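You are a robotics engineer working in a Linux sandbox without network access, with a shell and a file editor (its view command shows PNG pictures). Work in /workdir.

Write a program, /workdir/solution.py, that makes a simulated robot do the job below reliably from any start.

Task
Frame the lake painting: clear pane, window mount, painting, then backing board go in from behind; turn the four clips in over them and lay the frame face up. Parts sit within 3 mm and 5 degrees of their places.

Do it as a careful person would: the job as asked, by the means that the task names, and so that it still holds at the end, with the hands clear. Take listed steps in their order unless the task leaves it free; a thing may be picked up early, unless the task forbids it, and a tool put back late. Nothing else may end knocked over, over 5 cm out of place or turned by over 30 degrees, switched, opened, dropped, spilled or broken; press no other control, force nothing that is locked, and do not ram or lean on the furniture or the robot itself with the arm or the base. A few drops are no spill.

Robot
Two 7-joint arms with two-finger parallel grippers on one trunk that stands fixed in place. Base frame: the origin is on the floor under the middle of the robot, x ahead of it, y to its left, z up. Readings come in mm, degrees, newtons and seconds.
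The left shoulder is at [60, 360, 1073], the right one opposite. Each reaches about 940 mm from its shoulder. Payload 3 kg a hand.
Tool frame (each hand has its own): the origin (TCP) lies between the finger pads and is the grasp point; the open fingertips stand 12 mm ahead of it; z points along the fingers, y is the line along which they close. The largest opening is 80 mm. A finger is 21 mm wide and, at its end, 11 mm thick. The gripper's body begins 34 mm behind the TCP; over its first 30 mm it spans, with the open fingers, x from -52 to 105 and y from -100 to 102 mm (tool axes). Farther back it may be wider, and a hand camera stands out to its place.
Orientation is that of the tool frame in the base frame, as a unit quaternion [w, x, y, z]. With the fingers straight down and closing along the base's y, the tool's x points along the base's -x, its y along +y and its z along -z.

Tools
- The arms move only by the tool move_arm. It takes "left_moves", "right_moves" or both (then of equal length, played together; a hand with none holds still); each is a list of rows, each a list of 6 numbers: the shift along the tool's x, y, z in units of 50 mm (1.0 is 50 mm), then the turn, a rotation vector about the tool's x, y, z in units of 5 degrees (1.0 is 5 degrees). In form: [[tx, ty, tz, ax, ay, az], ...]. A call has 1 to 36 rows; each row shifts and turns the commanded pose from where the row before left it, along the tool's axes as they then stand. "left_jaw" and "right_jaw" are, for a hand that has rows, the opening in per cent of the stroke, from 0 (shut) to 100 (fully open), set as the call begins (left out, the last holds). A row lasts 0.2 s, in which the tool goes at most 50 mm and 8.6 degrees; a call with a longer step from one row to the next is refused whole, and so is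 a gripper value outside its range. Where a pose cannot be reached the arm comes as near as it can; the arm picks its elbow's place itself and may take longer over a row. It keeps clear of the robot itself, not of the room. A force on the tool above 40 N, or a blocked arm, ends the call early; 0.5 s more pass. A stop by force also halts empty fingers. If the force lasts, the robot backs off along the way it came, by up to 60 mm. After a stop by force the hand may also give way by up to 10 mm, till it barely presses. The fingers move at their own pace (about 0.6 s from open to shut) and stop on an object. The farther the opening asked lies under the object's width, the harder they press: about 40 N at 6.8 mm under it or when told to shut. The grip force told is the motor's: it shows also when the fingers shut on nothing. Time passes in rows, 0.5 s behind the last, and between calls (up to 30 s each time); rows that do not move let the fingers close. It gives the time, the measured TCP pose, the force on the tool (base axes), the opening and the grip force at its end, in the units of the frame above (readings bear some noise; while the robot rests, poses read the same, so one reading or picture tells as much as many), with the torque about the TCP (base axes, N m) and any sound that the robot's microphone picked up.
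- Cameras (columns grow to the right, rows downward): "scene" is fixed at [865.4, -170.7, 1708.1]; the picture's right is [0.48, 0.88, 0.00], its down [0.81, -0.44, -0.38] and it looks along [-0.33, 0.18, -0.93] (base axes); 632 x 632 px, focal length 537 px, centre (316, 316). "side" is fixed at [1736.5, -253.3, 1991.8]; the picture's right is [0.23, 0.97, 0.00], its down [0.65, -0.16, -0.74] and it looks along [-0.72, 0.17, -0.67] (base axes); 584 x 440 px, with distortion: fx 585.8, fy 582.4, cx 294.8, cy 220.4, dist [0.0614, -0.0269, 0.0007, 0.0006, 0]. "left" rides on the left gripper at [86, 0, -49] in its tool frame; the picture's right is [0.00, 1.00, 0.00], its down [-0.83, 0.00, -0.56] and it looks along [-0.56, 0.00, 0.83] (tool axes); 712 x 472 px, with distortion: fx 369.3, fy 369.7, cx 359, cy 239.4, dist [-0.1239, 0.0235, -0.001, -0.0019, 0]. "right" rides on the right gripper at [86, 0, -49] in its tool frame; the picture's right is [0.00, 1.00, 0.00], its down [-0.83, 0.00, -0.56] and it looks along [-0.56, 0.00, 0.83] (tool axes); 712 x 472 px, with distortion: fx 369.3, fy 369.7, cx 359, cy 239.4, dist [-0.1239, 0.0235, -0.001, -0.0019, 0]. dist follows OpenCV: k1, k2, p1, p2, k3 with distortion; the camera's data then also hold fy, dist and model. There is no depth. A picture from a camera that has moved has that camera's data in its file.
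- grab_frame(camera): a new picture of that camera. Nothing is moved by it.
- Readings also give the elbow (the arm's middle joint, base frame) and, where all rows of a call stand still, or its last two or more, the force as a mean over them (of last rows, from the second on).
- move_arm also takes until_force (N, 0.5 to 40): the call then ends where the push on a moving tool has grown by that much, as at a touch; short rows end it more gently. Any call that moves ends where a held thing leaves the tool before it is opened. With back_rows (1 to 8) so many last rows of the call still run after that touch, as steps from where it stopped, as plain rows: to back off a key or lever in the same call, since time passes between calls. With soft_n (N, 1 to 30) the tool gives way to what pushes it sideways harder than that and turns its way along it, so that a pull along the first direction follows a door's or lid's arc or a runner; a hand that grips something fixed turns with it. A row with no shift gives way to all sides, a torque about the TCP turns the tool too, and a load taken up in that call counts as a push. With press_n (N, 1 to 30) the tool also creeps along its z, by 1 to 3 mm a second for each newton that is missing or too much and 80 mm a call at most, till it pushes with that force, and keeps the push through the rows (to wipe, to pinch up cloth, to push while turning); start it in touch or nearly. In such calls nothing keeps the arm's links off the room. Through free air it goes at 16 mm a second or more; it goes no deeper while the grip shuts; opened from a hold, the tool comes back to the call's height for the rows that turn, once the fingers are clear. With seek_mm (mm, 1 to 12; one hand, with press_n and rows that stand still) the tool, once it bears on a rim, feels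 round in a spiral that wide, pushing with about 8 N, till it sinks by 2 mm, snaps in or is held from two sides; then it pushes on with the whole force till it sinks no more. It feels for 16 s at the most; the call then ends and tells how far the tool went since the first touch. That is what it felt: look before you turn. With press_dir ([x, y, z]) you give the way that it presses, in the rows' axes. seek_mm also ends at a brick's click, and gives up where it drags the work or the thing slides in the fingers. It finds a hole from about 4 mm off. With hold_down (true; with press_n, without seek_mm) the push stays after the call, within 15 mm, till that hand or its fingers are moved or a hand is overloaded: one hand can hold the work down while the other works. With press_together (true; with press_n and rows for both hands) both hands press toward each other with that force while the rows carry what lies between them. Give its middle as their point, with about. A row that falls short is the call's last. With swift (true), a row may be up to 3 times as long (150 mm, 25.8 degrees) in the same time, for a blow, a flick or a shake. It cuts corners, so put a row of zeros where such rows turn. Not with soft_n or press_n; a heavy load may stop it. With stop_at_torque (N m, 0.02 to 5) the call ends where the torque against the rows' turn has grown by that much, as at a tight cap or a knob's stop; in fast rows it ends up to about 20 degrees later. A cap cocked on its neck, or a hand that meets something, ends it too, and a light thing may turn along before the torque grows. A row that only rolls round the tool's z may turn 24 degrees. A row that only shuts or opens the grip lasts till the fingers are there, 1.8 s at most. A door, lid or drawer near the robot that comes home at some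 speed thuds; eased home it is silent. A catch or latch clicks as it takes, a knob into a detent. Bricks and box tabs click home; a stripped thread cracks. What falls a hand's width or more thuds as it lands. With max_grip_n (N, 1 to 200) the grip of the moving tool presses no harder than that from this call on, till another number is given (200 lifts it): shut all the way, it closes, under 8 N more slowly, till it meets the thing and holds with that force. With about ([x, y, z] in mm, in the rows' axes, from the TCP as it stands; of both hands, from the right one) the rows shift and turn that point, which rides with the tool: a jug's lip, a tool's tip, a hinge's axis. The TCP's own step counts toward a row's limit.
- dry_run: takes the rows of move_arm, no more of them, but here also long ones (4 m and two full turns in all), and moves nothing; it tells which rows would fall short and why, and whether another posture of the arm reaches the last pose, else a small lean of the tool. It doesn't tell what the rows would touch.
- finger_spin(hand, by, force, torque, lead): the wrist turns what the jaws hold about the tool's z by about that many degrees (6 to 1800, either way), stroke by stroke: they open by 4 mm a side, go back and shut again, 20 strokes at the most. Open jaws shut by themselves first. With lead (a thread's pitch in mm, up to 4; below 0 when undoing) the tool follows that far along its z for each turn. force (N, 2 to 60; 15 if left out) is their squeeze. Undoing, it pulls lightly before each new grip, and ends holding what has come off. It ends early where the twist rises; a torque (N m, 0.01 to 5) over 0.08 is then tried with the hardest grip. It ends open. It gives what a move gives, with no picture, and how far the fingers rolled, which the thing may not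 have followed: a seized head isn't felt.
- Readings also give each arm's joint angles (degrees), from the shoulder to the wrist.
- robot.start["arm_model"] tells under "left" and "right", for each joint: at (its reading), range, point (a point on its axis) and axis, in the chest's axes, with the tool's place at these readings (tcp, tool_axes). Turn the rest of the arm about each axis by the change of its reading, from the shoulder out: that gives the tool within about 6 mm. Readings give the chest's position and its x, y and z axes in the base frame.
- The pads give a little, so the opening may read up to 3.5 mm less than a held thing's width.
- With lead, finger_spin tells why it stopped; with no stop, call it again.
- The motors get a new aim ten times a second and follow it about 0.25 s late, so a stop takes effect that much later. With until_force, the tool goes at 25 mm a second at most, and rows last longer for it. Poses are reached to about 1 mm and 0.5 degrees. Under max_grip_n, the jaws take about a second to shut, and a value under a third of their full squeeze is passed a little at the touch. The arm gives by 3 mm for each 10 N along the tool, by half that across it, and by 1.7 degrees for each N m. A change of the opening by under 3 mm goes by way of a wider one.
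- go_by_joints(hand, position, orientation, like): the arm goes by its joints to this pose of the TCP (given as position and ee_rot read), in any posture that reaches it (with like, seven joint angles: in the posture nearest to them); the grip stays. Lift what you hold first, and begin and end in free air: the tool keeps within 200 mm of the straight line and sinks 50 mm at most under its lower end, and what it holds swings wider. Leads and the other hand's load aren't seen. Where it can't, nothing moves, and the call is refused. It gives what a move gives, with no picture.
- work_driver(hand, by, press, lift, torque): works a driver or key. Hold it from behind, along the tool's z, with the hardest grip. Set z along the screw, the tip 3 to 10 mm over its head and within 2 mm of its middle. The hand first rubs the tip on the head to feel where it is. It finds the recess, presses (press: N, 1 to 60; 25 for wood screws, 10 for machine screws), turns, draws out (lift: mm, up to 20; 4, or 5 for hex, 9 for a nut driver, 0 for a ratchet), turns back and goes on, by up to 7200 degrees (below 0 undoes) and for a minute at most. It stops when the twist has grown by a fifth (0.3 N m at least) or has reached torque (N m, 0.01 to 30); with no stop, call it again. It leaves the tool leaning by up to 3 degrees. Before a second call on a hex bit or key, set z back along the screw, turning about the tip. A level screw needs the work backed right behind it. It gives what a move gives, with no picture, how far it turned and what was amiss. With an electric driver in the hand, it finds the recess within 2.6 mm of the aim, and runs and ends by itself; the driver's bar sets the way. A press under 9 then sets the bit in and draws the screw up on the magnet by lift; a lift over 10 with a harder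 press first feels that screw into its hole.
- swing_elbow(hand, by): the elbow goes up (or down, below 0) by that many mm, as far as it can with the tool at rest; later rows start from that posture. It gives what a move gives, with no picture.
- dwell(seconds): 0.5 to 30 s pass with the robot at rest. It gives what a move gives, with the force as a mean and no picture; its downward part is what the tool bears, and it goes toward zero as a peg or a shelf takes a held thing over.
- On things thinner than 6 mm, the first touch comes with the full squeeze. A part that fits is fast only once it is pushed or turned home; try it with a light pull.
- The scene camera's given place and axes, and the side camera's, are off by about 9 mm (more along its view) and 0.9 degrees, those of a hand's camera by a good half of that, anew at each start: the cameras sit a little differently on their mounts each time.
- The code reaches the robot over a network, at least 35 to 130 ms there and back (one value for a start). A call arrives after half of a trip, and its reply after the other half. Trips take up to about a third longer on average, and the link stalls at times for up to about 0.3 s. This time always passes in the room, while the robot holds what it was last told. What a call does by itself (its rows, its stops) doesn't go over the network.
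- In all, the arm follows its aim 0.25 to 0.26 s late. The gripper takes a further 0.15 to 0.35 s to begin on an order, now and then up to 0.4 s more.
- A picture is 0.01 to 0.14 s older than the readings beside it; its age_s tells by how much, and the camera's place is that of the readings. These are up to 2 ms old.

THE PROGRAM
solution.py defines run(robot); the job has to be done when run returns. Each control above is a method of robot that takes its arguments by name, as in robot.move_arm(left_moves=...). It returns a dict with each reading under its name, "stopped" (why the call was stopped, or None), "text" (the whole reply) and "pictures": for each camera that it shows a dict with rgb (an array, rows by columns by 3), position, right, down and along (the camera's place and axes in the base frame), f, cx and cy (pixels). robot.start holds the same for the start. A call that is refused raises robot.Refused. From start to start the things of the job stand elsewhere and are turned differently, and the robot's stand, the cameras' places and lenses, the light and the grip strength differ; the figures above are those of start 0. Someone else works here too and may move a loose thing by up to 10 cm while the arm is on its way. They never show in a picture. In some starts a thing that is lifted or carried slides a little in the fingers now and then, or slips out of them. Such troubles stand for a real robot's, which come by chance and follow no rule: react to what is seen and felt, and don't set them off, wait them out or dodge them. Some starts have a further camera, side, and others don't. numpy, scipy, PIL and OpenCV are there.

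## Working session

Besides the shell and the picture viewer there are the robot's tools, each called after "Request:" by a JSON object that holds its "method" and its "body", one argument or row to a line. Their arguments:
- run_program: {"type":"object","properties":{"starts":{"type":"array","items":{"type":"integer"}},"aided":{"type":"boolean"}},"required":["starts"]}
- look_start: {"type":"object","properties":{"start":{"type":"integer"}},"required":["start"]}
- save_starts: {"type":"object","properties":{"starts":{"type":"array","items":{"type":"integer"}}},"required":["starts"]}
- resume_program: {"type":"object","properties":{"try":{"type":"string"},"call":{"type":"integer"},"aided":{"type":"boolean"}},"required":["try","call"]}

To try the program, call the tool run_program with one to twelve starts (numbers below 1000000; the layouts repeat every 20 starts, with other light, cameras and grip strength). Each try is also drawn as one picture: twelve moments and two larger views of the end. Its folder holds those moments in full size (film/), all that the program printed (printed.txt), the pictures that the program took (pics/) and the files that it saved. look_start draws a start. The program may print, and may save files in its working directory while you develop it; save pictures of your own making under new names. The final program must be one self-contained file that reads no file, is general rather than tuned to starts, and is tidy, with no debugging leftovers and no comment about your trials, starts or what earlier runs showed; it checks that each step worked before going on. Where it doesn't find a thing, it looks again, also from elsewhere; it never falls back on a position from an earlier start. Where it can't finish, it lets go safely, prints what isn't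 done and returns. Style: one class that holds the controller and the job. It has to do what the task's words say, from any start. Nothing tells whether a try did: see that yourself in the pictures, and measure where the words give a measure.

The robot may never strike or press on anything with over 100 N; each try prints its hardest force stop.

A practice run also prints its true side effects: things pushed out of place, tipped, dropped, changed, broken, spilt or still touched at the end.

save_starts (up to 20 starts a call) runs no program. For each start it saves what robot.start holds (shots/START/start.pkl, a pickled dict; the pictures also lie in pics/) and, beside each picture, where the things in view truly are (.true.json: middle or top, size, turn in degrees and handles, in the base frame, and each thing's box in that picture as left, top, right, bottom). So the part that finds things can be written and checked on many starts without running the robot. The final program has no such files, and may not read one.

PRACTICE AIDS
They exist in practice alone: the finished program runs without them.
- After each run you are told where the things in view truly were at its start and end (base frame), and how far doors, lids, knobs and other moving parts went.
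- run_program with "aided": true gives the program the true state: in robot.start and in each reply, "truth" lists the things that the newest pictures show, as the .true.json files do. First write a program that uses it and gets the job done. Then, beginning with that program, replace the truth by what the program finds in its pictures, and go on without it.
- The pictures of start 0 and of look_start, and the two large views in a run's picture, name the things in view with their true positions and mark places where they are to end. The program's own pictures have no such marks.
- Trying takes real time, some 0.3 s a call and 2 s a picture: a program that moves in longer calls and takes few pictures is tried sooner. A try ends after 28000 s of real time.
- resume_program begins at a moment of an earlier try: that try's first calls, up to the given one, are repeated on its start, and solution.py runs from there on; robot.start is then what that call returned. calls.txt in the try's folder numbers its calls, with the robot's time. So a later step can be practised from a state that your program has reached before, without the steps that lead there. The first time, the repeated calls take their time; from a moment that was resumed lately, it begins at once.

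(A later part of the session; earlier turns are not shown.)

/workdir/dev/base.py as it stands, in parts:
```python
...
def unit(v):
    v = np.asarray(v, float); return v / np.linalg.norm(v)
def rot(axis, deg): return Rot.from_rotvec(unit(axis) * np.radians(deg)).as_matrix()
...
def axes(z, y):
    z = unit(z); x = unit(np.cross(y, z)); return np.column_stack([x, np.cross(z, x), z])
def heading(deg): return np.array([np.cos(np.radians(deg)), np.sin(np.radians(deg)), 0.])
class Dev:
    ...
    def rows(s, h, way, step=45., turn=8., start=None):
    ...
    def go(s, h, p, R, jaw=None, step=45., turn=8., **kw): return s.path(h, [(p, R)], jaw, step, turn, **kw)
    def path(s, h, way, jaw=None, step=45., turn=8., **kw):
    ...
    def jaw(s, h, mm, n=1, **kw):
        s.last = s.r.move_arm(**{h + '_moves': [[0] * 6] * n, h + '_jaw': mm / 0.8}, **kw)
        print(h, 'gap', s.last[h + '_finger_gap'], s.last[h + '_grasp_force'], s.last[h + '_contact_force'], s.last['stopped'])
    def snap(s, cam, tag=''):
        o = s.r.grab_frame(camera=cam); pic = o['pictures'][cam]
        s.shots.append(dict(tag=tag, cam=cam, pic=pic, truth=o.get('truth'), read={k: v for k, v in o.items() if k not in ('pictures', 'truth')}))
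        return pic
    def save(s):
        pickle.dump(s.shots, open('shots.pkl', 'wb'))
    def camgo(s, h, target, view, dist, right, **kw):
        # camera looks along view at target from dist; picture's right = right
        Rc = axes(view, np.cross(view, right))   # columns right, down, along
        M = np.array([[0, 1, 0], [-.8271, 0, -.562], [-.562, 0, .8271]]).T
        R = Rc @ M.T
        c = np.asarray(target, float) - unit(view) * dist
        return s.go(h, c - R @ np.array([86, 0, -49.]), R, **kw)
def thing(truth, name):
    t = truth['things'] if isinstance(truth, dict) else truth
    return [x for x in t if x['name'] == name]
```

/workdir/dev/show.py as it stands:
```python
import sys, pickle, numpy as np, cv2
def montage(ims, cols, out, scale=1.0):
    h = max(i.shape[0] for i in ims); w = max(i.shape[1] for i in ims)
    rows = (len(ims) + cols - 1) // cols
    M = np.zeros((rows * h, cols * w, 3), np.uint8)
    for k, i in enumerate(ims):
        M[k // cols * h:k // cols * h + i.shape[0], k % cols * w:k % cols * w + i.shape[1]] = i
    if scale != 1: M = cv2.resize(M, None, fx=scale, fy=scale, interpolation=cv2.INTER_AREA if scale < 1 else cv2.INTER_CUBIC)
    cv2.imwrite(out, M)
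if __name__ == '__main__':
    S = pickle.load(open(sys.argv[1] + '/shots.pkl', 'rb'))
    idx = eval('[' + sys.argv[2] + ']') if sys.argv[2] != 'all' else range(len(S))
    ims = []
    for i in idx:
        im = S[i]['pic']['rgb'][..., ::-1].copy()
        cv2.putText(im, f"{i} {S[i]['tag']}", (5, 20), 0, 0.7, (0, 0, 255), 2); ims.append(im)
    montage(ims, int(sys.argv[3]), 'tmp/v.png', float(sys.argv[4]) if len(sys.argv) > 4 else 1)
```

```bash
cd /workdir
cat > dev/e3.py <<'EOF'
def fine(d, h, p, R, tip=np.zeros(3), tol=0.4, tries=4, **kw):
    for i in range(tries):
        q, Q = d.pose(h)
        if np.linalg.norm(q + Q @ tip - p - R @ tip) < tol: break
        if i: R2 = Q
        else: R2 = R
        d.last = d.r.move_arm(**{h + '_moves': d.rows(h, [(p + R @ tip - R2 @ tip, R2)])}, **kw)
    q, Q = d.pose(h); print(' fine', i, q + Q @ tip - p - R @ tip, d.last[h + '_contact_force'])
def say(d, cam, names):
    d.snap(cam); T = d.shots[-1]['truth']
    for nm in names: print('   T', [(t['name'], t['centre'], t.get('yaw'), t.get('tilt'), t.get('foot_top_z'), t.get('now')) for t in thing(T, nm)])
    return T
def sheet(d, h, name, T, c, u, floor, th, sg, off):
    n = np.cross(u, Z); o = 'right' if h == 'left' else 'left'
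    t = thing(T, name)[0]; uu = heading(t['yaw'] + 180); nn = np.cross(uu, Z)
    up = unit(Z + 0.065 * nn); g = np.array(t['centre']) + 59.5 * up + off * uu
    R = axes(-Z, sg * nn); g = g - 8 * nn
    d.go(h, g + 8 * nn + 90 * Z, R, jaw=24); d.go(h, g + 8 * nn, R); fine(d, h, g + 4 * nn, R)
    d.jaw(h, 0); fine(d, h, g + 2 * nn, R)
    d.go(h, g + 2 * nn + 45 * Z, R); say(d, 'scene', [name])
    def pose(foot, deg):
        z = np.cos(np.radians(deg)) * n - np.sin(np.radians(deg)) * Z
        return foot - 123 * z + off * u, axes(z, sg * n)
    tip = np.array([-sg * off, 0, 123])
    d.go(h, g + 2 * nn + 150 * Z, R)
    foot = c + 55 * n + (floor + 1.5) * Z
    d.go(h, *pose(foot + 150 * Z, 80)); d.go(h, *pose(foot + 20 * Z, 45)); fine(d, h, *pose(foot + 20 * Z, 45), tip)
    d.camgo(o, c + 40 * n, -Z - 0.15 * n, 330, u if o == 'right' else n); say(d, o, [name, 'picture frame'])
    d.go(h, *pose(foot, 45), step=8); fine(d, h, *pose(foot, 45), tip)
    foot = c + (64.5 - th * 0.35 + 0.8) * n + (floor + 1) * Z
    d.go(h, *pose(foot, 45), step=3); say(d, o, [name, 'picture frame'])
    d.jaw(h, 8); say(d, o, [name, 'picture frame'])
    way = []
    for k in np.linspace(0, 1, 9):
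        a = np.radians(43 + k * (8.5 - floor * 0.45 + 3.6 - 43)); pitch = np.radians(45 + 5 * k)
        z = np.cos(pitch) * n - np.sin(pitch) * Z; down = -np.sin(pitch) * n - np.cos(pitch) * Z
        edge = c + 64.5 * n + floor * Z + 127 * (np.sin(a) * Z - np.cos(a) * n)
        way.append((edge - 12 * down - (-3 + 11 * k) * z + off * u, axes(z, sg * n)))
    d.path(h, way[:1], jaw=24); d.path(h, way[1:5], step=6); say(d, o, [name]); d.path(h, way[5:], step=6); say(d, o, [name, 'picture frame']); d.snap('side')
    p, R = way[-1]
    d.go(h, p - 8 * n, R, step=1.5); say(d, o, [name, 'picture frame'])
    d.go(h, p - 40 * n + 60 * Z, R); d.go(h, p - 40 * n + 200 * Z, axes(-Z, sg * n)); say(d, o, [name, 'picture frame'])
def run(robot):
    d = Dev(robot); T = robot.start['truth']
    c = np.array([672.6, 24.6, 760]); u = heading(135)
    home = {h: d.pose(h) for h in ('left', 'right')}
    try:
        for h, name, floor, th, sg, off in [('left', 'clear pane', 8, 2, 1, -28), ('right', 'window mount', 10, 2, -1, 28)]:
            sheet(d, h, name, T, c, u, floor, th, sg, off)
            fr = thing(d.shots[-1]['truth'], 'picture frame')[0]; c = c + 0.8 * np.cross(u, Z)
            for k in home: d.go(k, *home[k])
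    finally: d.save()
EOF
cat dev/base.py dev/e3.py > solution.py
```

```text
(no output)
```

Request:
{"method": "run_program", "body": {
  "starts": [0],
  "aided": true
}}

```text
start 0: the program crashed; ended at 36 s after 42 calls; force stops 0; side effects: none; picture: runs/004_start0/film.png
truly, at the start (base frame, mm): picture frame middle [673.0, 25.0, 769.0], turned -45.0 degrees; clear pane middle [491.0, 190.0, 829.0], turned -43.0 degrees; window mount middle [813.0, -158.0, 829.0], turned -44.0 degrees; lake painting middle [521.0, 223.0, 829.0], turned -43.0 degrees; backing board middle [843.0, -126.0, 829.0], turned -44.0 degrees; kitchen scale tare button middle [650.0, 289.0, 779.0], slid to -0.0 (shut 0.0, open 2.0); slotted block middle [503.0, 204.0, 771.0], turned -43.0 degrees; kitchen scale middle [672.0, 389.0, 769.0], turned -45.0 degrees; sponge middle [728.0, 271.0, 776.0]; left frame clip middle [599.0, 93.0, 782.0], turned to 0.0 degrees (shut 0.0, open 90.0); front frame clip middle [723.0, 81.0, 782.0], turned to 0.0 degrees (shut 0.0, open 90.0); back frame clip middle [623.0, -31.0, 782.0], turned to 0.0 degrees (shut 0.0, open 90.0); eraser middle [810.0, 202.0, 766.0], turned -20.0 degrees; water mister trigger middle [807.0, 603.0, 940.0], turned to -0.0 degrees (shut 0.0, open 20.0); water mister middle [799.0, 573.0, 872.0], turned -105.0 degrees; right frame clip middle [747.0, -43.0, 782.0], turned to 0.0 degrees (shut 0.0, open 90.0)
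truly, at the end (base frame, mm): 
truly, parts that move: kitchen scale tare button slides from 0 (shut) to 2 (open) mm: -0 at the start, -0 to -0 on the way, -0 at the end; left frame clip turns from 0 (shut) to 90 (open) degrees: 0 at the start, 0 to 0 on the way, 0 at the end; front frame clip turns from 0 (shut) to 90 (open) degrees: 0 at the start, 0 to 0 on the way, 0 at the end; back frame clip turns from 0 (shut) to 90 (open) degrees: 0 at the start, 0 to 0 on the way, 0 at the end; water mister trigger turns from 0 (shut) to 20 (open) degrees: -0 at the start, -0 to -0 on the way, -0 at the end; right frame clip turns from 0 (shut) to 90 (open) degrees: 0 at the start, 0 to 0 on the way, 0 at the end
ne)]
left at [679.6  -7.6 886.2] err [ 9.81 10.21 29.73] [-7.92  0.09  0.25] F [0.7, -0.3, -0.8] gap 0.9 None [38.8, 42.0, -1.4, 87.7, -45.7, 54.8, 21.7] []
 fine 3 [-0.1   0.29  0.05] [0.4, 0.2, -0.2]
left at [676.4 -12.5 856.2] err [-0.18 -1.48  0.23] [-0.06 -0.29 -0.03] F [0.1, 0.5, 0.6] gap 0.9 None [34.3, 47.0, 7.3, 85.1, -60.6, 61.7, 31.6] []
   T [('clear pane', [685.0, 38.0, 814.0], -45.0, 135, [768.0, 860.0], None)]
   T [('picture frame', [672.0, 26.0, 769.0], -45.0, 180, [760.0, 778.0], None)]
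left gap 8.1 0.2 [0.0, -1.1, -0.1] None
   T [('clear pane', [685.0, 38.0, 813.0], -45.0, 137, [768.0, 857.0], None)]
   T [('picture frame', [672.0, 26.0, 769.0], -45.0, 180, [760.0, 778.0], None)]
left at [679.9  -7.2 861.1] err [0.07 0.57 0.12] [ 0.23  0.41 -0.07] F [-0.2, 0.0, -0.7] gap 24.4 None [33.8, 46.0, 7.1, 86.1, -61.2, 60.7, 31.6] []
left at [661.8 -25.  833.1] err [-0.38  0.41 -0.02] [ 0.14 -0.04  0.06] F [-0.7, 0.0, -0.2] gap 24.4 None [34.7, 48.5, 8.1, 85.3, -59.6, 60.3, 33.0] []
   T [('clear pane', [677.0, 30.0, 797.0], -45.0, 154, [768.0, 825.0], None)]
left at [652.  -36.4 802.1] err [-0.06 -0.86  1.49] [-0.47 -0.21  0.08] F [-1.2, 0.3, 1.9] gap 24.3 None [34.6, 51.7, 8.9, 83.8, -58.2, 58.5, 33.5] []
   T [('clear pane', [674.0, 27.0, 778.0], -45.0, 172, [768.0, 789.0], None)]
   T [('picture frame', [672.0, 26.0, 769.0], -45.0, 180, [760.0, 778.0], None)]
left at [647.7 -40.1 802. ] err [1.3  1.1  1.39] [0.35 0.08 0.48] F [1.2, 1.1, 5.5] gap 23.5 None [35.5, 51.6, 8.6, 84.1, -58.8, 58.7, 34.8] []
   T [('clear pane', [670.0, 23.0, 778.0], -45.0, 172, [768.0, 789.0], None)]
   T [('picture frame', [669.0, 22.0, 769.0], -45.0, 180, [760.0, 778.0], None)]
left at [638.6 -49.  819. ] err [ 14.83  14.83 -41.61] [ 0.27  0.1  -0.18] F [0.1, -0.4, -0.3] gap 24.4 None [36.0, 49.5, 9.3, 85.1, -57.9, 60.2, 33.8] []
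left at [638.6 -48.9 819.1] err [  14.83   14.93 -181.51] [40.27  0.03 -0.2 ] F [-0.1, 1.1, 0.0] gap 24.4 None [36.0, 49.5, 9.3, 85.2, -57.9, 60.2, 33.8] []
   T []
   T []
Traceback (most recent call last):
  File "solution.py", line 108, in run
    fr = thing(d.shots[-1]['truth'], 'picture frame')[0]; c = c + 0.8 * np.cross(u, Z)
         ~~~~~~~~~~~~~~~~~~~~~~~~~~~~~~~~~~~~~~~~~~~~^^^
IndexError: list index out of range
```

```bash
cd /workdir; cut -c1-260 runs/004_start0/printed.txt | head -20; tail -8 runs/004_start0/calls.txt; python3 dev/show.py runs/004_start0 1,2,5,6,7,8 3 0.85
```

```text
left at [512.6 173.7 977.7] err [-1.51 -0.03 -0.67] [ 0.19  0.17 -0.18] F [0.5, 0.2, 0.1] gap 24.6 None [13.0, -2.7, 9.3, 136.8, 0.5, 45.7, -21.2] []
left at [515.2 174.5 889. ] err [1.09 0.77 0.63] [ 0.02 -0.26 -0.07] F [0.5, 0.3, 0.2] gap 24.6 None [13.0, 8.3, 9.0, 139.0, -2.5, 33.0, -19.1] []
 fine 3 [ 0.42 -0.2   0.83] [-0.8, 0.7, 0.2]
left gap 1.0 39.9 [-1.7, -0.2, 0.6] None
 fine 3 [ 0.58 -0.44  0.53] [-2.4, 1.1, 7.1]
left at [509.9 169.1 929.1] err [-0.12 -0.24 -4.27] [-0.06  0.15  0.08] F [0.7, 0.1, 0.6] gap 0.9 None [13.1, 2.6, 9.8, 138.9, -0.4, 38.4, -19.6] []
   T [('clear pane', [489.0, 189.0, 869.0], -43.0, 90, [806.0, 933.0], None)]
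left at [ 508.9  168.2 1039. ] err [-1.12 -1.14  0.63] [-0.06  0.15  0.08] F [-0.6, -0.2, -1.1] gap 0.9 None [13.2, -8.2, 9.7, 132.9, 1.9, 55.0, -21.2] []
left at [ 716.    31.8 1038.8] err [-0.19  3.21 -1.83] [-0.15 -0.23 -0.01] F [-0.4, -1.3, 0.2] gap 0.9 None [21.3, 34.8, 10.5, 74.6, -16.7, 69.5, -9.5] []
left at [683.4  -8.8 917.9] err [13.61  9.01 41.43] [-8.58 -0.1   0.04] F [0.1, 0.6, -0.3] gap 0.9 None [38.1, 39.8, -0.6, 86.7, -43.9, 57.3, 18.6] []
 fine 3 [ 0.45 -0.12 -0.05] [-0.4, 0.0, -0.5]
right at [ 494.4 -205.7 1074.2] err [-262.26 -314.36   82.19] [ 16.12  39.33 -41.9 ] F [0.9, 0.0, -0.7] gap 79.9 None [9.4, -14.5, 9.8, 133.7, 2.4, 61.8, 16.6] []
   T [('clear pane', [685.0, 38.0, 841.0], -45.0, 126, [789.0, 893.0], None)]
   T [('picture frame', [673.0, 25.0, 769.0], -45.0, 180, [760.0, 778.0], None)]
left at [679.6  -7.6 886.2] err [ 9.81 10.21 29.73] [-7.92  0.09  0.25] F [0.7, -0.3, -0.8] gap 0.9 None [38.8, 42.0, -1.4, 87.7, -45.7, 54.8, 21.7] []
 fine 3 [-0.1   0.29  0.05] [0.4, 0.2, -0.2]
left at [676.4 -12.5 856.2] err [-0.18 -1.48  0.23] [-0.06 -0.29 -0.03] F [0.1, 0.5, 0.6] gap 0.9 None [34.3, 47.0, 7.3, 85.1, -60.6, 61.7, 31.6] []
   T [('clear pane', [685.0, 38.0, 814.0], -45.0, 135, [768.0, 860.0], None)]
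   T [('picture frame', [672.0, 26.0, 769.0], -45.0, 180, [760.0, 778.0], None)]
left gap 8.1 0.2 [0.0, -1.1, -0.1] None
35 32.3 s move_arm
36 32.4 s grab_frame
37 32.4 s grab_frame
38 34.2 s move_arm
39 34.3 s grab_frame
40 35.2 s move_arm
41 36.0 s move_arm
42 36.1 s grab_frame
```

View /workdir/tmp/v.png

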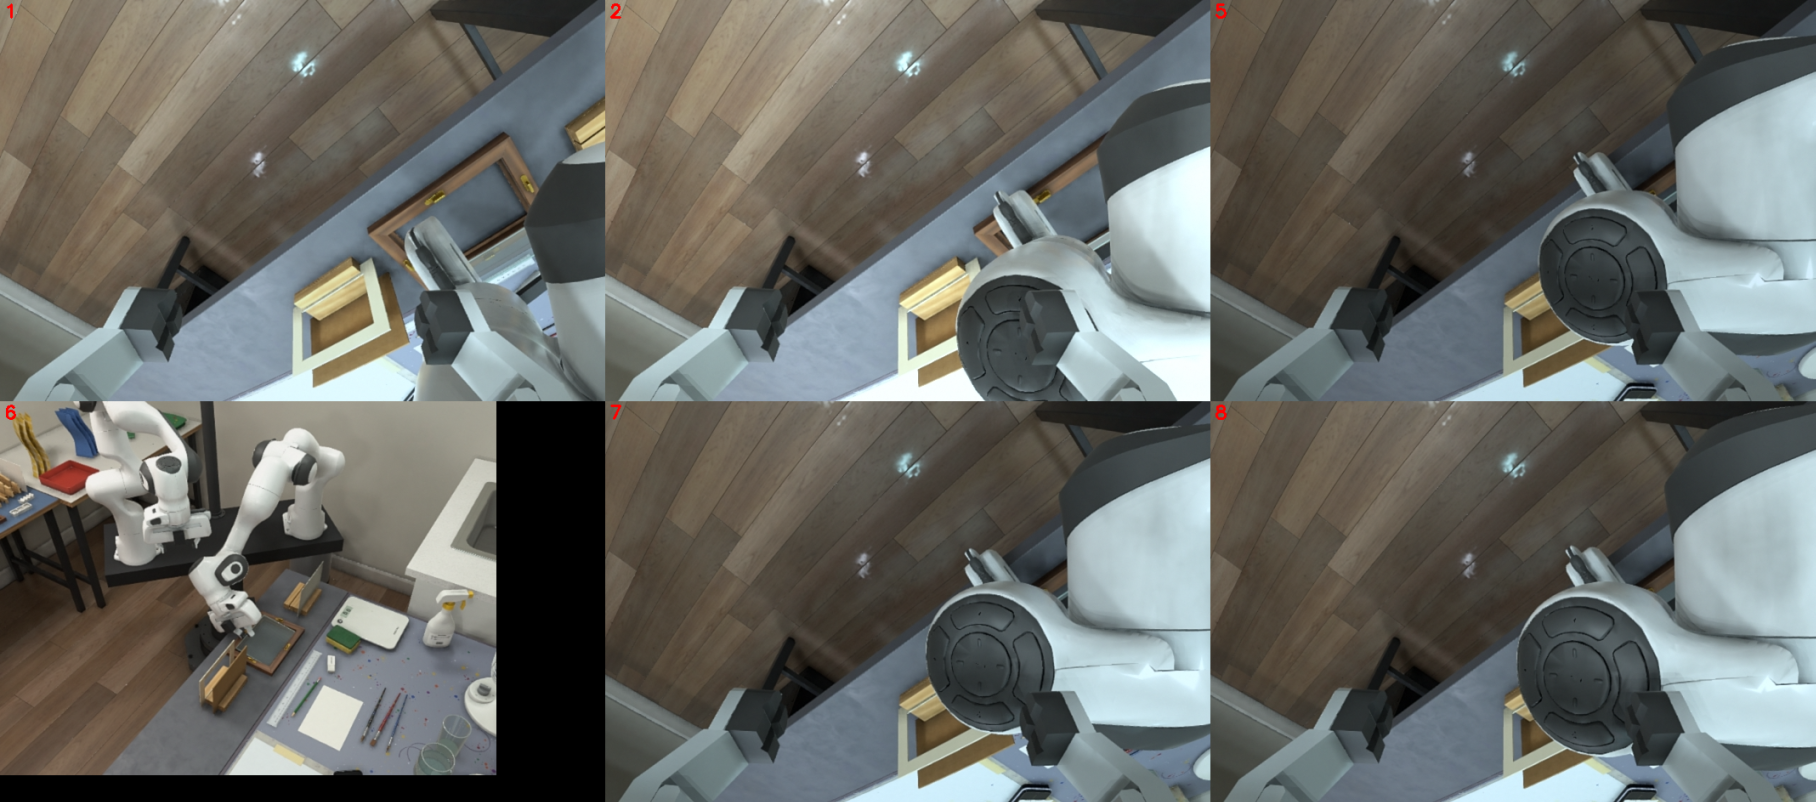

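```bash
cd /workdir
cat > dev/e4.py <<'EOF'
def fine(d, h, p, R, tip=np.zeros(3), tol=0.4, tries=4, **kw):
    for i in range(tries):
        q, Q = d.pose(h)
        if np.linalg.norm(q + Q @ tip - p - R @ tip) < tol: break
        R2 = Q if i else R
        d.last = d.r.move_arm(**{h + '_moves': d.rows(h, [(p + R @ tip - R2 @ tip, R2)])}, **kw)
    q, Q = d.pose(h); print(' fine', i, q + Q @ tip - p - R @ tip, d.last[h + '_contact_force'])
def say(d, cam, names):
    d.snap(cam); T = d.shots[-1]['truth']
    for nm in names: print('   T', [(t['name'], t['centre'], t.get('yaw'), t.get('tilt'), t.get('foot_top_z'), t.get('now')) for t in thing(T, nm)])
    return T
def sheet(d, h, name, T, c, u, floor, th, sg, off, psi=0):
    n = np.cross(u, Z)
    t = thing(T, name)[0]; uu = heading(t['yaw'] + 180); nn = np.cross(uu, Z)
    up = unit(Z + 0.065 * nn); g = np.array(t['centre']) + 59.5 * up + off * uu
    P = rot([0, 1, 0], psi)
    R = axes(-Z, sg * nn) @ P; g = g - 8 * nn
    d.go(h, g + 8 * nn + 50 * Z, R, jaw=24); d.go(h, g + 8 * nn, R); fine(d, h, g + 3 * nn, R)
    d.jaw(h, 0)
    d.go(h, g + 2 * nn + 40 * Z, R); say(d, 'side', [name])
    def pose(foot, deg):
        z = np.cos(np.radians(deg)) * n - np.sin(np.radians(deg)) * Z
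        return foot - 123 * z + off * u, axes(z, sg * n) @ P
    tip = P.T @ np.array([-sg * off, 0, 123])
    foot = c + 55 * n + (floor + 1.5) * Z
    d.go(h, *pose(foot + 40 * Z, 80)); d.go(h, *pose(foot + 20 * Z, 45))
    if np.linalg.norm(d.pose(h)[0] - pose(foot + 20 * Z, 45)[0]) > 5: print(d.last['text'])
    fine(d, h, *pose(foot + 20 * Z, 45), tip)
    d.go(h, *pose(foot, 45), step=8); fine(d, h, *pose(foot, 45), tip)
    foot = c + (64.5 - th * 0.35 + 0.8) * n + (floor + 1) * Z
    d.go(h, *pose(foot, 45), step=3)
    d.jaw(h, 8); say(d, 'side', [name, 'picture frame'])
    way = []
    for k in np.linspace(0, 1, 9):
        a = np.radians(43 + k * (np.degrees(np.arcsin((31.5 - floor) / 127)) - 43)); pitch = np.radians(45 + 5 * k)
        z = np.cos(pitch) * n - np.sin(pitch) * Z; down = -np.sin(pitch) * n - np.cos(pitch) * Z
        edge = c + 64.5 * n + floor * Z + 127 * (np.sin(a) * Z - np.cos(a) * n)
        way.append((edge - 12 * down - (-3 + 11 * k) * z + off * u, axes(z, sg * n) @ rot([0, 1, 0], psi * (1 - k))))
    d.path(h, way[:1], jaw=24); d.path(h, way[1:], step=6); say(d, 'side', [name, 'picture frame'])
    p, R = way[-1]
    d.go(h, p - 9 * n + 2 * Z, R, step=1.5); say(d, 'side', [name, 'picture frame'])
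    d.go(h, p - 20 * n + 60 * Z, R); d.go(h, p + 200 * Z, axes(-Z, sg * n)); say(d, h, [name, 'picture frame'])
def run(robot):
    d = Dev(robot); T = robot.start['truth']
    c = np.array([672.6, 24.6, 760]); u = heading(135); n = np.cross(u, Z)
    home = {'left': (np.array([400, 500, 1100.]), axes(-Z, n)), 'right': (np.array([400, -480, 1100.]), axes(-Z, heading(150)))}
    try:
        d.go('right', *home['right'])
        for h, name, floor, th, sg, off, psi in [('left', 'clear pane', 8, 2, 1, -28, 0), ('right', 'window mount', 10, 2, -1, 28, 0), ('left', 'lake painting', 11.5, 2, 1, -28, 0), ('right', 'backing board', 13, 3, -1, 28, 15)]:
            sheet(d, h, name, T, c, u, floor, th, sg, off, psi)
            fr = thing(d.shots[-1]['truth'], 'picture frame')[0]; c = (c + 0.8 * n + np.r_[fr['centre'][:2], 760]) / 2
            d.go(h, *home[h])
    finally: d.save()
EOF
cat dev/base.py dev/e4.py > solution.py
```

```text
(no output)
```

Request:
{"method": "run_program", "body": {
  "starts": [0],
  "aided": true
}}

```text
start 0: the program crashed; ended at 103 s after 92 calls; force stops 0; side effects: none; picture: runs/005_start0/film.png
truly, at the start (base frame, mm): picture frame middle [673.0, 25.0, 769.0], turned -45.0 degrees; clear pane middle [491.0, 190.0, 829.0], turned -43.0 degrees; window mount middle [813.0, -158.0, 829.0], turned -44.0 degrees; lake painting middle [521.0, 223.0, 829.0], turned -43.0 degrees; backing board middle [843.0, -126.0, 829.0], turned -44.0 degrees; kitchen scale tare button middle [650.0, 289.0, 779.0], slid to -0.0 (shut 0.0, open 2.0); slotted block middle [503.0, 204.0, 771.0], turned -43.0 degrees; kitchen scale middle [672.0, 389.0, 769.0], turned -45.0 degrees; sponge middle [728.0, 271.0, 776.0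]; left frame clip middle [599.0, 93.0, 782.0], turned to 0.0 degrees (shut 0.0, open 90.0); front frame clip middle [723.0, 81.0, 782.0], turned to 0.0 degrees (shut 0.0, open 90.0); back frame clip middle [623.0, -31.0, 782.0], turned to 0.0 degrees (shut 0.0, open 90.0); eraser middle [810.0, 202.0, 766.0], turned -20.0 degrees; water mister trigger middle [807.0, 603.0, 940.0], turned to -0.0 degrees (shut 0.0, open 20.0); water mister middle [799.0, 573.0, 872.0], turned -105.0 degrees; right frame clip middle [747.0, -43.0, 782.0], turned to 0.0 degrees (shut 0.0, open 90.0)
truly, at the end (base frame, mm): 
truly, parts that move: kitchen scale tare button slides from 0 (shut) to 2 (open) mm: -0 at the start, -0 to -0 on the way, -0 at the end; left frame clip turns from 0 (shut) to 90 (open) degrees: 0 at the start, 0 to 0 on the way, 0 at the end; front frame clip turns from 0 (shut) to 90 (open) degrees: 0 at the start, 0 to 0 on the way, 0 at the end; back frame clip turns from 0 (shut) to 90 (open) degrees: 0 at the start, 0 to 0 on the way, 0 at the end; water mister trigger turns from 0 (shut) to 20 (open) degrees: -0 at the start, -0 to -0 on the way, -0 at the end; right frame clip turns from 0 (shut) to 90 (open) degrees: 0 at the start, 0 to 0 on the way, 0 at the end
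8, -1.2] gap 1.1 None [12.7, 5.0, 5.5, 135.5, -0.8, 39.4, -24.1] []
   T [('lake painting', [519.0, 221.0, 871.0], -43.0, 90, [807.0, 934.0], None)]
left at [716.1  32.  933.1] err [-1.56  1.44 -1.03] [-0.33 -0.66  0.1 ] F [-0.3, 0.6, 0.6] gap 1.1 None [24.9, 40.1, 4.8, 80.8, -14.9, 57.9, -8.6] []
left at [671.8 -17.1 879.6] err [ 0.54 -1.27 -0.37] [0.27 0.71 0.17] F [0.4, -0.4, 0.8] gap 1.1 None [49.7, 44.2, -12.2, 88.0, -47.0, 54.7, 26.4] []
 fine 3 [ 0.6   0.44 -0.67] [0.0, -0.6, -0.7]
left at [671.2 -15.6 860.3] err [-0.06  0.23  0.33] [ 0.21 -0.06  0.13] F [-0.4, -0.3, -1.2] gap 1.1 None [49.6, 46.3, -12.1, 87.2, -46.8, 54.4, 27.3] []
 fine 3 [ 0.03 -0.1   0.48] [-0.1, 0.8, -0.8]
left at [678.4  -9.5 860.1] err [ 0.35 -0.45  0.63] [-0.23  0.31 -0.02] F [0.9, 0.4, -0.8] gap 1.1 None [48.7, 46.4, -12.2, 87.1, -46.9, 53.4, 26.4] []
left gap 8.2 0.0 [-0.7, -0.1, 0.3] None
   T [('lake painting', [687.0, 40.0, 817.0], -45.0, 137, [772.0, 861.0], None)]
   T [('picture frame', [674.0, 27.0, 769.0], -45.0, 180, [760.0, 778.0], None)]
left at [680.8  -6.3 864.4] err [-0.5  -0.51 -0.08] [ 0.07 -0.03  0.18] F [0.3, -0.4, -0.2] gap 24.0 None [48.6, 46.1, -12.4, 87.1, -46.9, 53.8, 26.2] []
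left at [653.4 -32.2 805.7] err [-0.26  1.23  0.36] [-0.17 -0.33 -0.29] F [0.1, -0.2, 0.0] gap 24.0 None [48.1, 50.8, -9.3, 85.8, -43.7, 51.2, 27.5] []
   T [('lake painting', [675.0, 29.0, 783.0], -45.0, 171, [772.0, 794.0], None)]
   T [('picture frame', [674.0, 27.0, 769.0], -45.0, 180, [760.0, 778.0], None)]
left at [647.  -40.5 807. ] err [-0.3  -0.7  -0.34] [ 0.05  0.13 -0.01] F [-0.5, -0.6, 0.2] gap 24.0 None [48.9, 50.6, -9.2, 85.9, -43.8, 51.5, 28.5] []
   T []
   T []
left at [638.9 -45.4 865. ] err [-0.62  2.18 -0.34] [-0.05  0.17  0.01] F [0.2, 0.6, -0.3] gap 24.0 None [49.7, 43.7, -8.6, 88.9, -43.0, 55.1, 26.1] []
left at [ 656.   -35.8 1006.9] err [ 2.34 -2.37  1.56] [ 0.04  0.11 -0.39] F [0.0, 0.3, 0.9] gap 24.0 None [26.7, 33.6, 9.2, 80.3, -5.6, 66.5, -8.8] []
   T []
   T []
Traceback (most recent call last):
  File "solution.py", line 109, in run
    fr = thing(d.shots[-1]['truth'], 'picture frame')[0]; c = (c + 0.8 * n + np.r_[fr['centre'][:2], 760]) / 2
         ~~~~~~~~~~~~~~~~~~~~~~~~~~~~~~~~~~~~~~~~~~~~^^^
IndexError: list index out of range
```

```bash
cd /workdir; grep -v -e '^left at' -e '^right at' -e ' fine' runs/005_start0/printed.txt | cut -c1-200 | head -70; grep -e '^left at' -e '^right at' runs/005_start0/printed.txt | awk '{print NR": "$0}' | cut -c1-170 | sed -n '16,30p;44,58p'
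```

```text
left gap 1.2 39.8 [-0.1, -1.5, 0.1] None
   T [('clear pane', [488.0, 189.0, 870.0], -43.0, 90, [807.0, 934.0], None)]
left gap 8.2 0.3 [0.6, -0.4, -0.4] None
   T [('clear pane', [685.0, 39.0, 813.0], -45.0, 136, [768.0, 858.0], None)]
   T [('picture frame', [673.0, 25.0, 769.0], -45.0, 180, [760.0, 778.0], None)]
   T [('clear pane', [674.0, 27.0, 780.0], -45.0, 170, [768.0, 792.0], None)]
   T [('picture frame', [674.0, 26.0, 769.0], -45.0, 180, [760.0, 778.0], None)]
   T [('clear pane', [673.0, 27.0, 769.0], -45.0, 180, [768.0, 770.0], None)]
   T [('picture frame', [674.0, 26.0, 769.0], -45.0, 180, [760.0, 778.0], None)]
   T [('clear pane', [673.0, 27.0, 769.0], -45.0, 180, [768.0, 770.0], None)]
   T [('picture frame', [674.0, 26.0, 769.0], -45.0, 180, [760.0, 778.0], None)]
right gap 1.0 40.1 [-0.4, 0.6, -0.5] None
   T [('window mount', [811.0, -160.0, 868.0], -44.0, 90, [804.0, 933.0], None)]
right gap 8.1 0.1 [-0.9, 0.1, 0.3] None
   T [('window mount', [685.0, 39.0, 815.0], -45.0, 137, [770.0, 859.0], None)]
   T [('picture frame', [674.0, 27.0, 769.0], -45.0, 180, [760.0, 778.0], None)]
   T [('window mount', [676.0, 28.0, 781.0], -45.0, 172, [770.0, 791.0], None)]
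   T [('picture frame', [674.0, 27.0, 769.0], -45.0, 180, [760.0, 778.0], None)]
   T [('window mount', [675.0, 27.0, 771.0], -45.0, 180, [770.0, 772.0], None)]
   T [('picture frame', [674.0, 27.0, 769.0], -45.0, 180, [760.0, 778.0], None)]
   T [('window mount', [675.0, 27.0, 771.0], -45.0, 180, [770.0, 772.0], None)]
   T [('picture frame', [674.0, 27.0, 769.0], -45.0, 180, [760.0, 778.0], None)]
left gap 1.1 40.1 [-0.9, 0.3, 0.1] None
   T [('lake painting', [519.0, 221.0, 871.0], -43.0, 90, [807.0, 934.0], None)]
left gap 8.2 0.0 [-0.7, -0.1, 0.3] None
   T [('lake painting', [687.0, 40.0, 817.0], -45.0, 137, [772.0, 861.0], None)]
   T [('picture frame', [674.0, 27.0, 769.0], -45.0, 180, [760.0, 778.0], None)]
   T [('lake painting', [675.0, 29.0, 783.0], -45.0, 171, [772.0, 794.0], None)]
   T [('picture frame', [674.0, 27.0, 769.0], -45.0, 180, [760.0, 778.0], None)]
   T []
   T []
   T []
   T []
Traceback (most recent call last):
  File "solution.py", line 109, in run
    fr = thing(d.shots[-1]['truth'], 'picture frame')[0]; c = (c + 0.8 * n + np.r_[fr['centre'][:2], 760]) / 2
         ~~~~~~~~~~~~~~~~~~~~~~~~~~~~~~~~~~~~~~~~~~~~^^^
IndexError: list index out of range
16: right at [ 795.5 -133.9  888.2] err [-0.04  1.87 -0.17] [ 0.15  0.06 -0.05] F [-0.1, 0.0, -0.1] gap 24.4 None [21.8, 53.4, -7.6, 63.8, 6.9, 63.3, -121.9] []
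17: right at [ 791.1 -140.7  927.2] err [-0.27 -0.61 -1.17] [-0.45 -0.19 -0.05] F [0.4, -0.5, -1.2] gap 1.3 None [21.6, 48.5, -7.5, 66.8, 6.2, 64.7, -122.0] []
18: right at [677.3  69.3 932.3] err [-0.27  0.13 -0.33] [-0.14  0.12  0.15] F [0.7, -0.1, -0.3] gap 1.3 None [37.9, 39.5, -4.3, 84.1, 6.3, 46.7, -104.2] []
19: right at [632.   23.9 877.8] err [ 0.83  1.13 -0.67] [ 0.27 -0.21 -0.06] F [0.3, 0.8, 0.1] gap 1.3 None [6.3, 39.7, 31.6, 119.9, 15.0, -19.4, -127.3] []
20: right at [631.3  22.7 860.2] err [ 0.13 -0.07  1.73] [-0.36 -0.1  -0.08] F [0.1, -0.2, 0.7] gap 1.3 None [5.6, 42.7, 31.9, 119.5, 13.0, -21.7, -127.0] []
21: right at [636.9  29.  857.3] err [-1.06 -0.56 -0.67] [-0.16  0.12 -0.01] F [-0.1, 0.0, 0.9] gap 1.3 None [7.1, 43.5, 30.7, 117.5, 13.1, -20.6, -126.9] []
22: right at [642.1  33.4 863.5] err [0.89 0.59 0.52] [-0.16  0.12 -0.01] F [0.4, 0.4, 0.2] gap 24.0 None [8.0, 43.1, 30.1, 116.3, 13.6, -19.3, -126.7] []
23: right at [613.8   3.8 805. ] err [ 0.05 -1.55 -0.34] [-0.   -0.23  0.14] F [-1.1, -0.4, -0.4] gap 24.0 None [7.5, 46.2, 29.4, 120.2, 16.9, -21.8, -131.4] []
24: right at [606.5  -0.  807.3] err [-0.89  1.02 -0.04] [ 0.18  0.13 -0.1 ] F [0.2, 0.1, -0.1] gap 24.0 None [6.2, 45.3, 30.4, 122.1, 16.3, -22.2, -130.8] []
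25: right at [601.9  -9.5 864.8] err [ 2.29 -0.71 -0.54] [ 0.19  0.09 -0.2 ] F [0.5, 0.3, 0.1] gap 24.0 None [3.7, 35.4, 32.2, 127.4, 16.7, -17.6, -128.0] []
26: right at [ 611.4    4.3 1006.3] err [-2.35 -1.05  0.96] [-0.13 -0.32 -0.28] F [0.0, -0.1, -1.3] gap 24.0 None [39.2, 22.9, -6.5, 97.1, 2.6, 60.1, -102.9] []
27: right at [ 401.2 -478.4 1099.8] err [ 1.2  1.6 -0.2] [ 0.16 -0.04  0.26] F [0.4, 0.0, -0.6] gap 24.0 None [8.9, -38.3, -24.4, 147.0, -15.8, 69.6, -65.3] []
28: left at [546.7 208.6 937.9] err [ 2.59  1.87 -0.47] [0.26 0.02 0.08] F [-0.5, -0.2, 0.0] gap 24.3 None [12.4, 4.7, 4.9, 134.4, -0.9, 40.9, -25.0] []
29: left at [544.2 208.3 888.5] err [0.09 1.57 0.13] [-0.43  0.17  0.08] F [0.0, 0.5, -0.3] gap 24.3 None [12.2, 10.4, 5.0, 136.0, -0.9, 33.8, -25.1] []
30: left at [540.7 201.9 929.5] err [ 0.68 -0.44  1.13] [0.15 0.06 0.08] F [-0.7, 0.8, -1.2] gap 1.1 None [12.7, 5.0, 5.5, 135.5, -0.8, 39.4, -24.1] []
```

```bash
cd /workdir; python3 -c "
import pickle
S=pickle.load(open('runs/005_start0/shots.pkl','rb'))
for i,s in enumerate(S): print(i,s['cam'],s['read']['clock'],len(s['truth']),[k for k in s['read'] if not k.startswith(('left','right','chest'))])
print(S[-1]['read']['text'][-400:])
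"; python3 dev/show.py runs/005_start0 4,9,13,14 2 0.8
```

```text
Traceback (most recent call last):
  File "<string>", line 4, in <module>
    for i,s in enumerate(S): print(i,s['cam'],s['read']['clock'],len(s['truth']),[k for k in s['read'] if not k.startswith(('left','right','chest'))])
                                              ~~~~~~~~~^^^^^^^^^
KeyError: 'clock'
```

View /workdir/tmp/v.png

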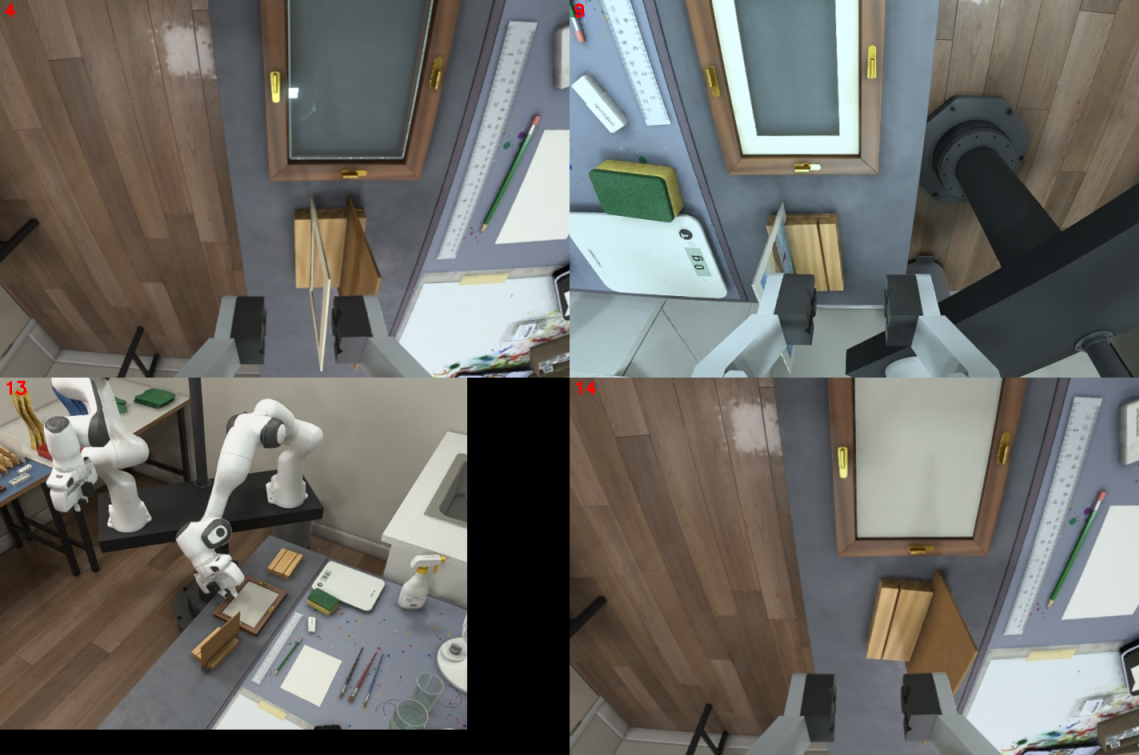

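```bash
cd /workdir; python3 -c "
import pickle
S=pickle.load(open('runs/005_start0/shots.pkl','rb'))
for i,s in enumerate(S): print(i,s['cam'],[ (t['name'][:5],t['centre'],t.get('yaw')) for t in (s['truth'] or []) if t['name'] in ('backing board',)], None if s['truth'] is None else len(s['truth']))
print(S[-1]['read'])
"; ls runs/005_start0/pics | tail -8; tail -5 runs/005_start0/calls.txt
```

```text
0 side [('backi', [843.0, -126.0, 829.0], -44.0)] 16
1 side [('backi', [843.0, -126.0, 829.0], -44.0)] 16
2 side [('backi', [843.0, -126.0, 829.0], -44.0)] 16
3 side [('backi', [843.0, -126.0, 829.0], -44.0)] 16
4 left [('backi', [843.0, -126.0, 829.0], -44.0)] 16
5 side [('backi', [844.0, -125.0, 829.0], -44.0)] 16
6 side [('backi', [852.0, -114.0, 829.0], -53.0)] 16
7 side [('backi', [852.0, -114.0, 829.0], -53.0)] 16
8 side [('backi', [852.0, -114.0, 829.0], -53.0)] 16
9 right [('backi', [852.0, -114.0, 829.0], -53.0)] 16
10 side [('backi', [852.0, -114.0, 829.0], -53.0)] 16
11 side [('backi', [852.0, -114.0, 829.0], -53.0)] 16
12 side [('backi', [852.0, -114.0, 829.0], -53.0)] 16
13 side [] 0
14 left [] 0
{'stopped': None, 'text': 'taken', 'taken': ''}
099_side.json
099_side.png
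103_side.json
103_side.png
105_side.json
105_side.png
108_left.json
108_left.png
88 100.1 s move_arm
89 100.1 s grab_frame
90 101.1 s move_arm
91 102.8 s move_arm
92 102.9 s grab_frame
```

```bash
cd /workdir
python3 - <<'EOF'
s=open('dev/e4.py').read()
s=s[:s.index('def run(robot)')]
s+='''
def run(robot):
    d = Dev(robot)
    c = np.array([674.2, 26.8, 760]); u = heading(135); n = np.cross(u, Z)
    home = {'left': (np.array([400, 500, 1100.]), axes(-Z, n)), 'right': (np.array([400, -480, 1100.]), axes(-Z, heading(150)))}
    T = [dict(name='backing board', centre=[852, -114, 829], yaw=-53)]
    try:
        d.go('left', *home['left'])
        sheet(d, 'right', 'backing board', T, c, u, 13.5, 3, -1, 28, 15)
        d.go('right', *home['right'])
        c = c + 0.5 * n; h = 'left'
        for nm, a, r in [('near', -n, 75), ('far', n, 75), ('left', u, 100.5), ('right', -u, 100.5)]:
            y = -n if abs(a @ n) > .5 else -u
            R = axes(-Z, n if abs(a @ n) > .5 else -u); p = c + a * r + 32.5 * Z
            d.go(h, p + 30 * Z, R, jaw=16); d.go(h, p + 4 * Z, R); fine(d, h, p, R); d.snap(h, nm)
            d.jaw(h, 0, max_grip_n=15)
            for k in (1, 2, 3):
                d.go(h, p, rot(Z, 30 * k) @ R); print('   torque', d.last[h + '_torque'])
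            d.jaw(h, 12, max_grip_n=200); d.go(h, p + 40 * Z, rot(Z, 90) @ R); say(d, 'side', ['picture frame'] + [k + ' frame clip' for k in ('back', 'front', 'left', 'right')])
        d.camgo(h, c, -Z, 220, -n, jaw=80); d.snap(h, 'top')
    finally: d.save()
'''
open('dev/e5.py','w').write(s)
EOF
cat dev/base.py dev/e5.py > solution.py
```

```text
(no output)
```

Request:
{"method": "resume_program", "body": {
  "try": "runs/005_start0",
  "call": 91,
  "aided": true
}}

```text
start 0: the program ran to its end; ended at 215 s after 87 calls; force stops 0; side effects: none; picture: runs/006_start0/film.png
truly, at the start (base frame, mm): picture frame middle [673.0, 25.0, 769.0], turned -45.0 degrees; clear pane middle [491.0, 190.0, 829.0], turned -43.0 degrees; window mount middle [813.0, -158.0, 829.0], turned -44.0 degrees; lake painting middle [521.0, 223.0, 829.0], turned -43.0 degrees; backing board middle [843.0, -126.0, 829.0], turned -44.0 degrees; kitchen scale tare button middle [650.0, 289.0, 779.0], slid to -0.0 (shut 0.0, open 2.0); slotted block middle [503.0, 204.0, 771.0], turned -43.0 degrees; kitchen scale middle [672.0, 389.0, 769.0], turned -45.0 degrees; sponge middle [728.0, 271.0, 776.0]; left frame clip middle [599.0, 93.0, 782.0], turned to 0.0 degrees (shut 0.0, open 90.0); front frame clip middle [723.0, 81.0, 782.0], turned to 0.0 degrees (shut 0.0, open 90.0); back frame clip middle [623.0, -31.0, 782.0], turned to 0.0 degrees (shut 0.0, open 90.0); eraser middle [810.0, 202.0, 766.0], turned -20.0 degrees; water mister trigger middle [807.0, 603.0, 940.0], turned to -0.0 degrees (shut 0.0, open 20.0); water mister middle [799.0, 573.0, 872.0], turned -105.0 degrees; right frame clip middle [747.0, -43.0, 782.0], turned to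 0.0 degrees (shut 0.0, open 90.0)
truly, at the end (base frame, mm): picture frame middle [674.0, 28.0, 769.0], turned -45.0 degrees; clear pane middle [674.0, 29.0, 769.0], turned -45.0 degrees; backing board middle [673.0, 27.0, 776.0], turned -45.0 degrees; left frame clip middle [606.0, 96.0, 782.0], turned to 89.7 degrees (shut 0.0, open 90.0); back frame clip middle [624.0, -22.0, 782.0], turned to 90.0 degrees (shut 0.0, open 90.0); front frame clip middle [724.0, 78.0, 782.0], turned to 89.6 degrees (shut 0.0, open 90.0); right frame clip middle [742.0, -40.0, 782.0], turned to 90.0 degrees (shut 0.0, open 90.0); slotted block middle [505.0, 205.0, 771.0], turned -43.0 degrees; eraser middle [810.0, 202.0, 766.0], turned -20.0 degrees; steel ruler middle [863.0, 71.0, 761.0], turned -43.0 degrees; sponge middle [728.0, 271.0, 776.0]; kitchen scale tare button middle [650.0, 289.0, 779.0], slid to -0.0 (shut 0.0, open 2.0); slotted block middle [831.0, -129.0, 771.0], turned -53.0 degrees; pencil middle [909.0, 88.0, 763.0], turned -48.0 degrees; kitchen scale middle [672.0, 389.0, 769.0], turned -45.0 degrees; watercolour paper sheet middle [986.0, 138.0, 760.0]
truly, parts that move: kitchen scale tare button slides from 0 (shut) to 2 (open) mm: -0 at the start, -0 to -0 on the way, -0 at the end; left frame clip turns from 0 (shut) to 90 (open) degrees: 0 at the start, 0 to 89.9 on the way, 89.7 at the end; front frame clip turns from 0 (shut) to 90 (open) degrees: 0 at the start, 0 to 89.6 on the way, 89.6 at the end; back frame clip turns from 0 (shut) to 90 (open) degrees: 0 at the start, 0 to 90 on the way, 90 at the end; water mister trigger turns from 0 (shut) to 20 (open) degrees: -0 at the start, -0 to -0 on the way, -0 at the end; right frame clip turns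 from 0 (shut) to 90 (open) degrees: 0 at the start, 0 to 90 on the way, 90 at the end
1, 0.4] gap 3.4 None [19.2, 34.8, 6.3, 114.3, -7.0, 31.2, -44.8] []
   torque [0.1, 0.06, 0.0]
left at [604.   99.1 793. ] err [0.51 0.88 0.5 ] [-0.15 -0.06 -0.03] F [-0.3, -0.2, -0.9] gap 3.4 None [24.8, 34.5, 0.8, 114.5, -0.7, 31.1, -19.0] []
   torque [-0.03, 0.02, -0.04]
left gap 12.3 0.1 [-0.3, 0.6, 0.7] None
left at [603.   98.6 833.7] err [-0.49  0.38  1.2 ] [-0.11  0.04 -0.03] F [0.0, 1.0, -0.7] gap 12.3 None [24.6, 29.3, 1.1, 115.7, -0.7, 35.0, -18.9] []
   T [('picture frame', [675.0, 27.0, 769.0], -45.0, 180, [760.0, 778.0], None)]
   T [('back frame clip', [626.0, -23.0, 782.0], None, None, None, 90.0)]
   T [('front frame clip', [725.0, 78.0, 782.0], None, None, None, 89.6)]
   T [('left frame clip', [607.0, 95.0, 782.0], None, None, None, 89.7)]
   T [('right frame clip', [750.0, -40.0, 782.0], None, None, None, 0.0)]
left at [745.4 -43.4 820.8] err [-0.22  0.51 -1.7 ] [ 0.04 -0.11 -0.33] F [-0.2, 0.0, -0.1] gap 16.0 None [22.8, 69.3, 16.6, 46.4, -17.1, 66.0, -99.4] []
left at [744.5 -45.3 796.4] err [-1.12 -1.39 -0.1 ] [ 0.19 -0.17 -0.08] F [0.4, -0.5, -0.3] gap 16.0 None [23.3, 72.0, 16.2, 44.8, -17.3, 64.6, -99.1] []
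 fine 3 [-0.02  1.31  0.7 ] [-0.4, -0.2, 0.7]
left gap 2.9 17.1 [0.7, -0.6, 1.1] None
left at [746.5 -44.1 793.5] err [ 0.88 -0.19  1.  ] [-0.18 -0.14  0.21] F [-1.1, 1.2, 5.2] gap 2.9 None [25.2, 73.5, 12.3, 41.7, -13.0, 65.9, -70.6] []
   torque [0.01, -0.01, 0.01]
left at [746.4 -44.  793.5] err [ 0.78 -0.09  1.  ] [-0.04  0.32  0.21] F [-1.5, 1.3, 4.5] gap 2.9 None [26.6, 72.4, 8.6, 43.5, -8.9, 64.4, -41.7] []
   torque [-0.02, 0.03, 0.05]
left at [745.7 -43.4 793.4] err [0.08 0.51 0.9 ] [ 0.04  0.11 -0.03] F [-1.1, 2.0, 6.4] gap 3.1 None [28.4, 71.9, 4.6, 44.1, -4.9, 64.1, -13.1] []
   torque [0.0, 0.01, 0.02]
left gap 11.9 0.1 [-0.2, -0.2, 0.3] None
left at [744.1 -43.6 828.5] err [-1.52  0.31 -4.  ] [ 0.11 -0.04 -0.54] F [-0.2, -0.6, 0.1] gap 11.9 None [28.2, 66.9, 4.8, 47.9, -4.9, 65.2, -13.3] []
   T [('picture frame', [674.0, 28.0, 769.0], -45.0, 180, [760.0, 778.0], None)]
   T [('back frame clip', [624.0, -22.0, 782.0], None, None, None, 90.0)]
   T [('front frame clip', [724.0, 78.0, 782.0], None, None, None, 89.6)]
   T [('left frame clip', [606.0, 96.0, 782.0], None, None, None, 89.7)]
   T [('right frame clip', [742.0, -40.0, 782.0], None, None, None, 90.0)]
left at [643.6  55.5 891.5] err [-0.13 -2.48  0.36] [ 0.36 -0.05 -0.18] F [0.0, 0.0, -0.3] gap 79.6 None [-17.5, 37.7, 38.6, 118.2, -59.5, 3.4, -157.5] []
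```

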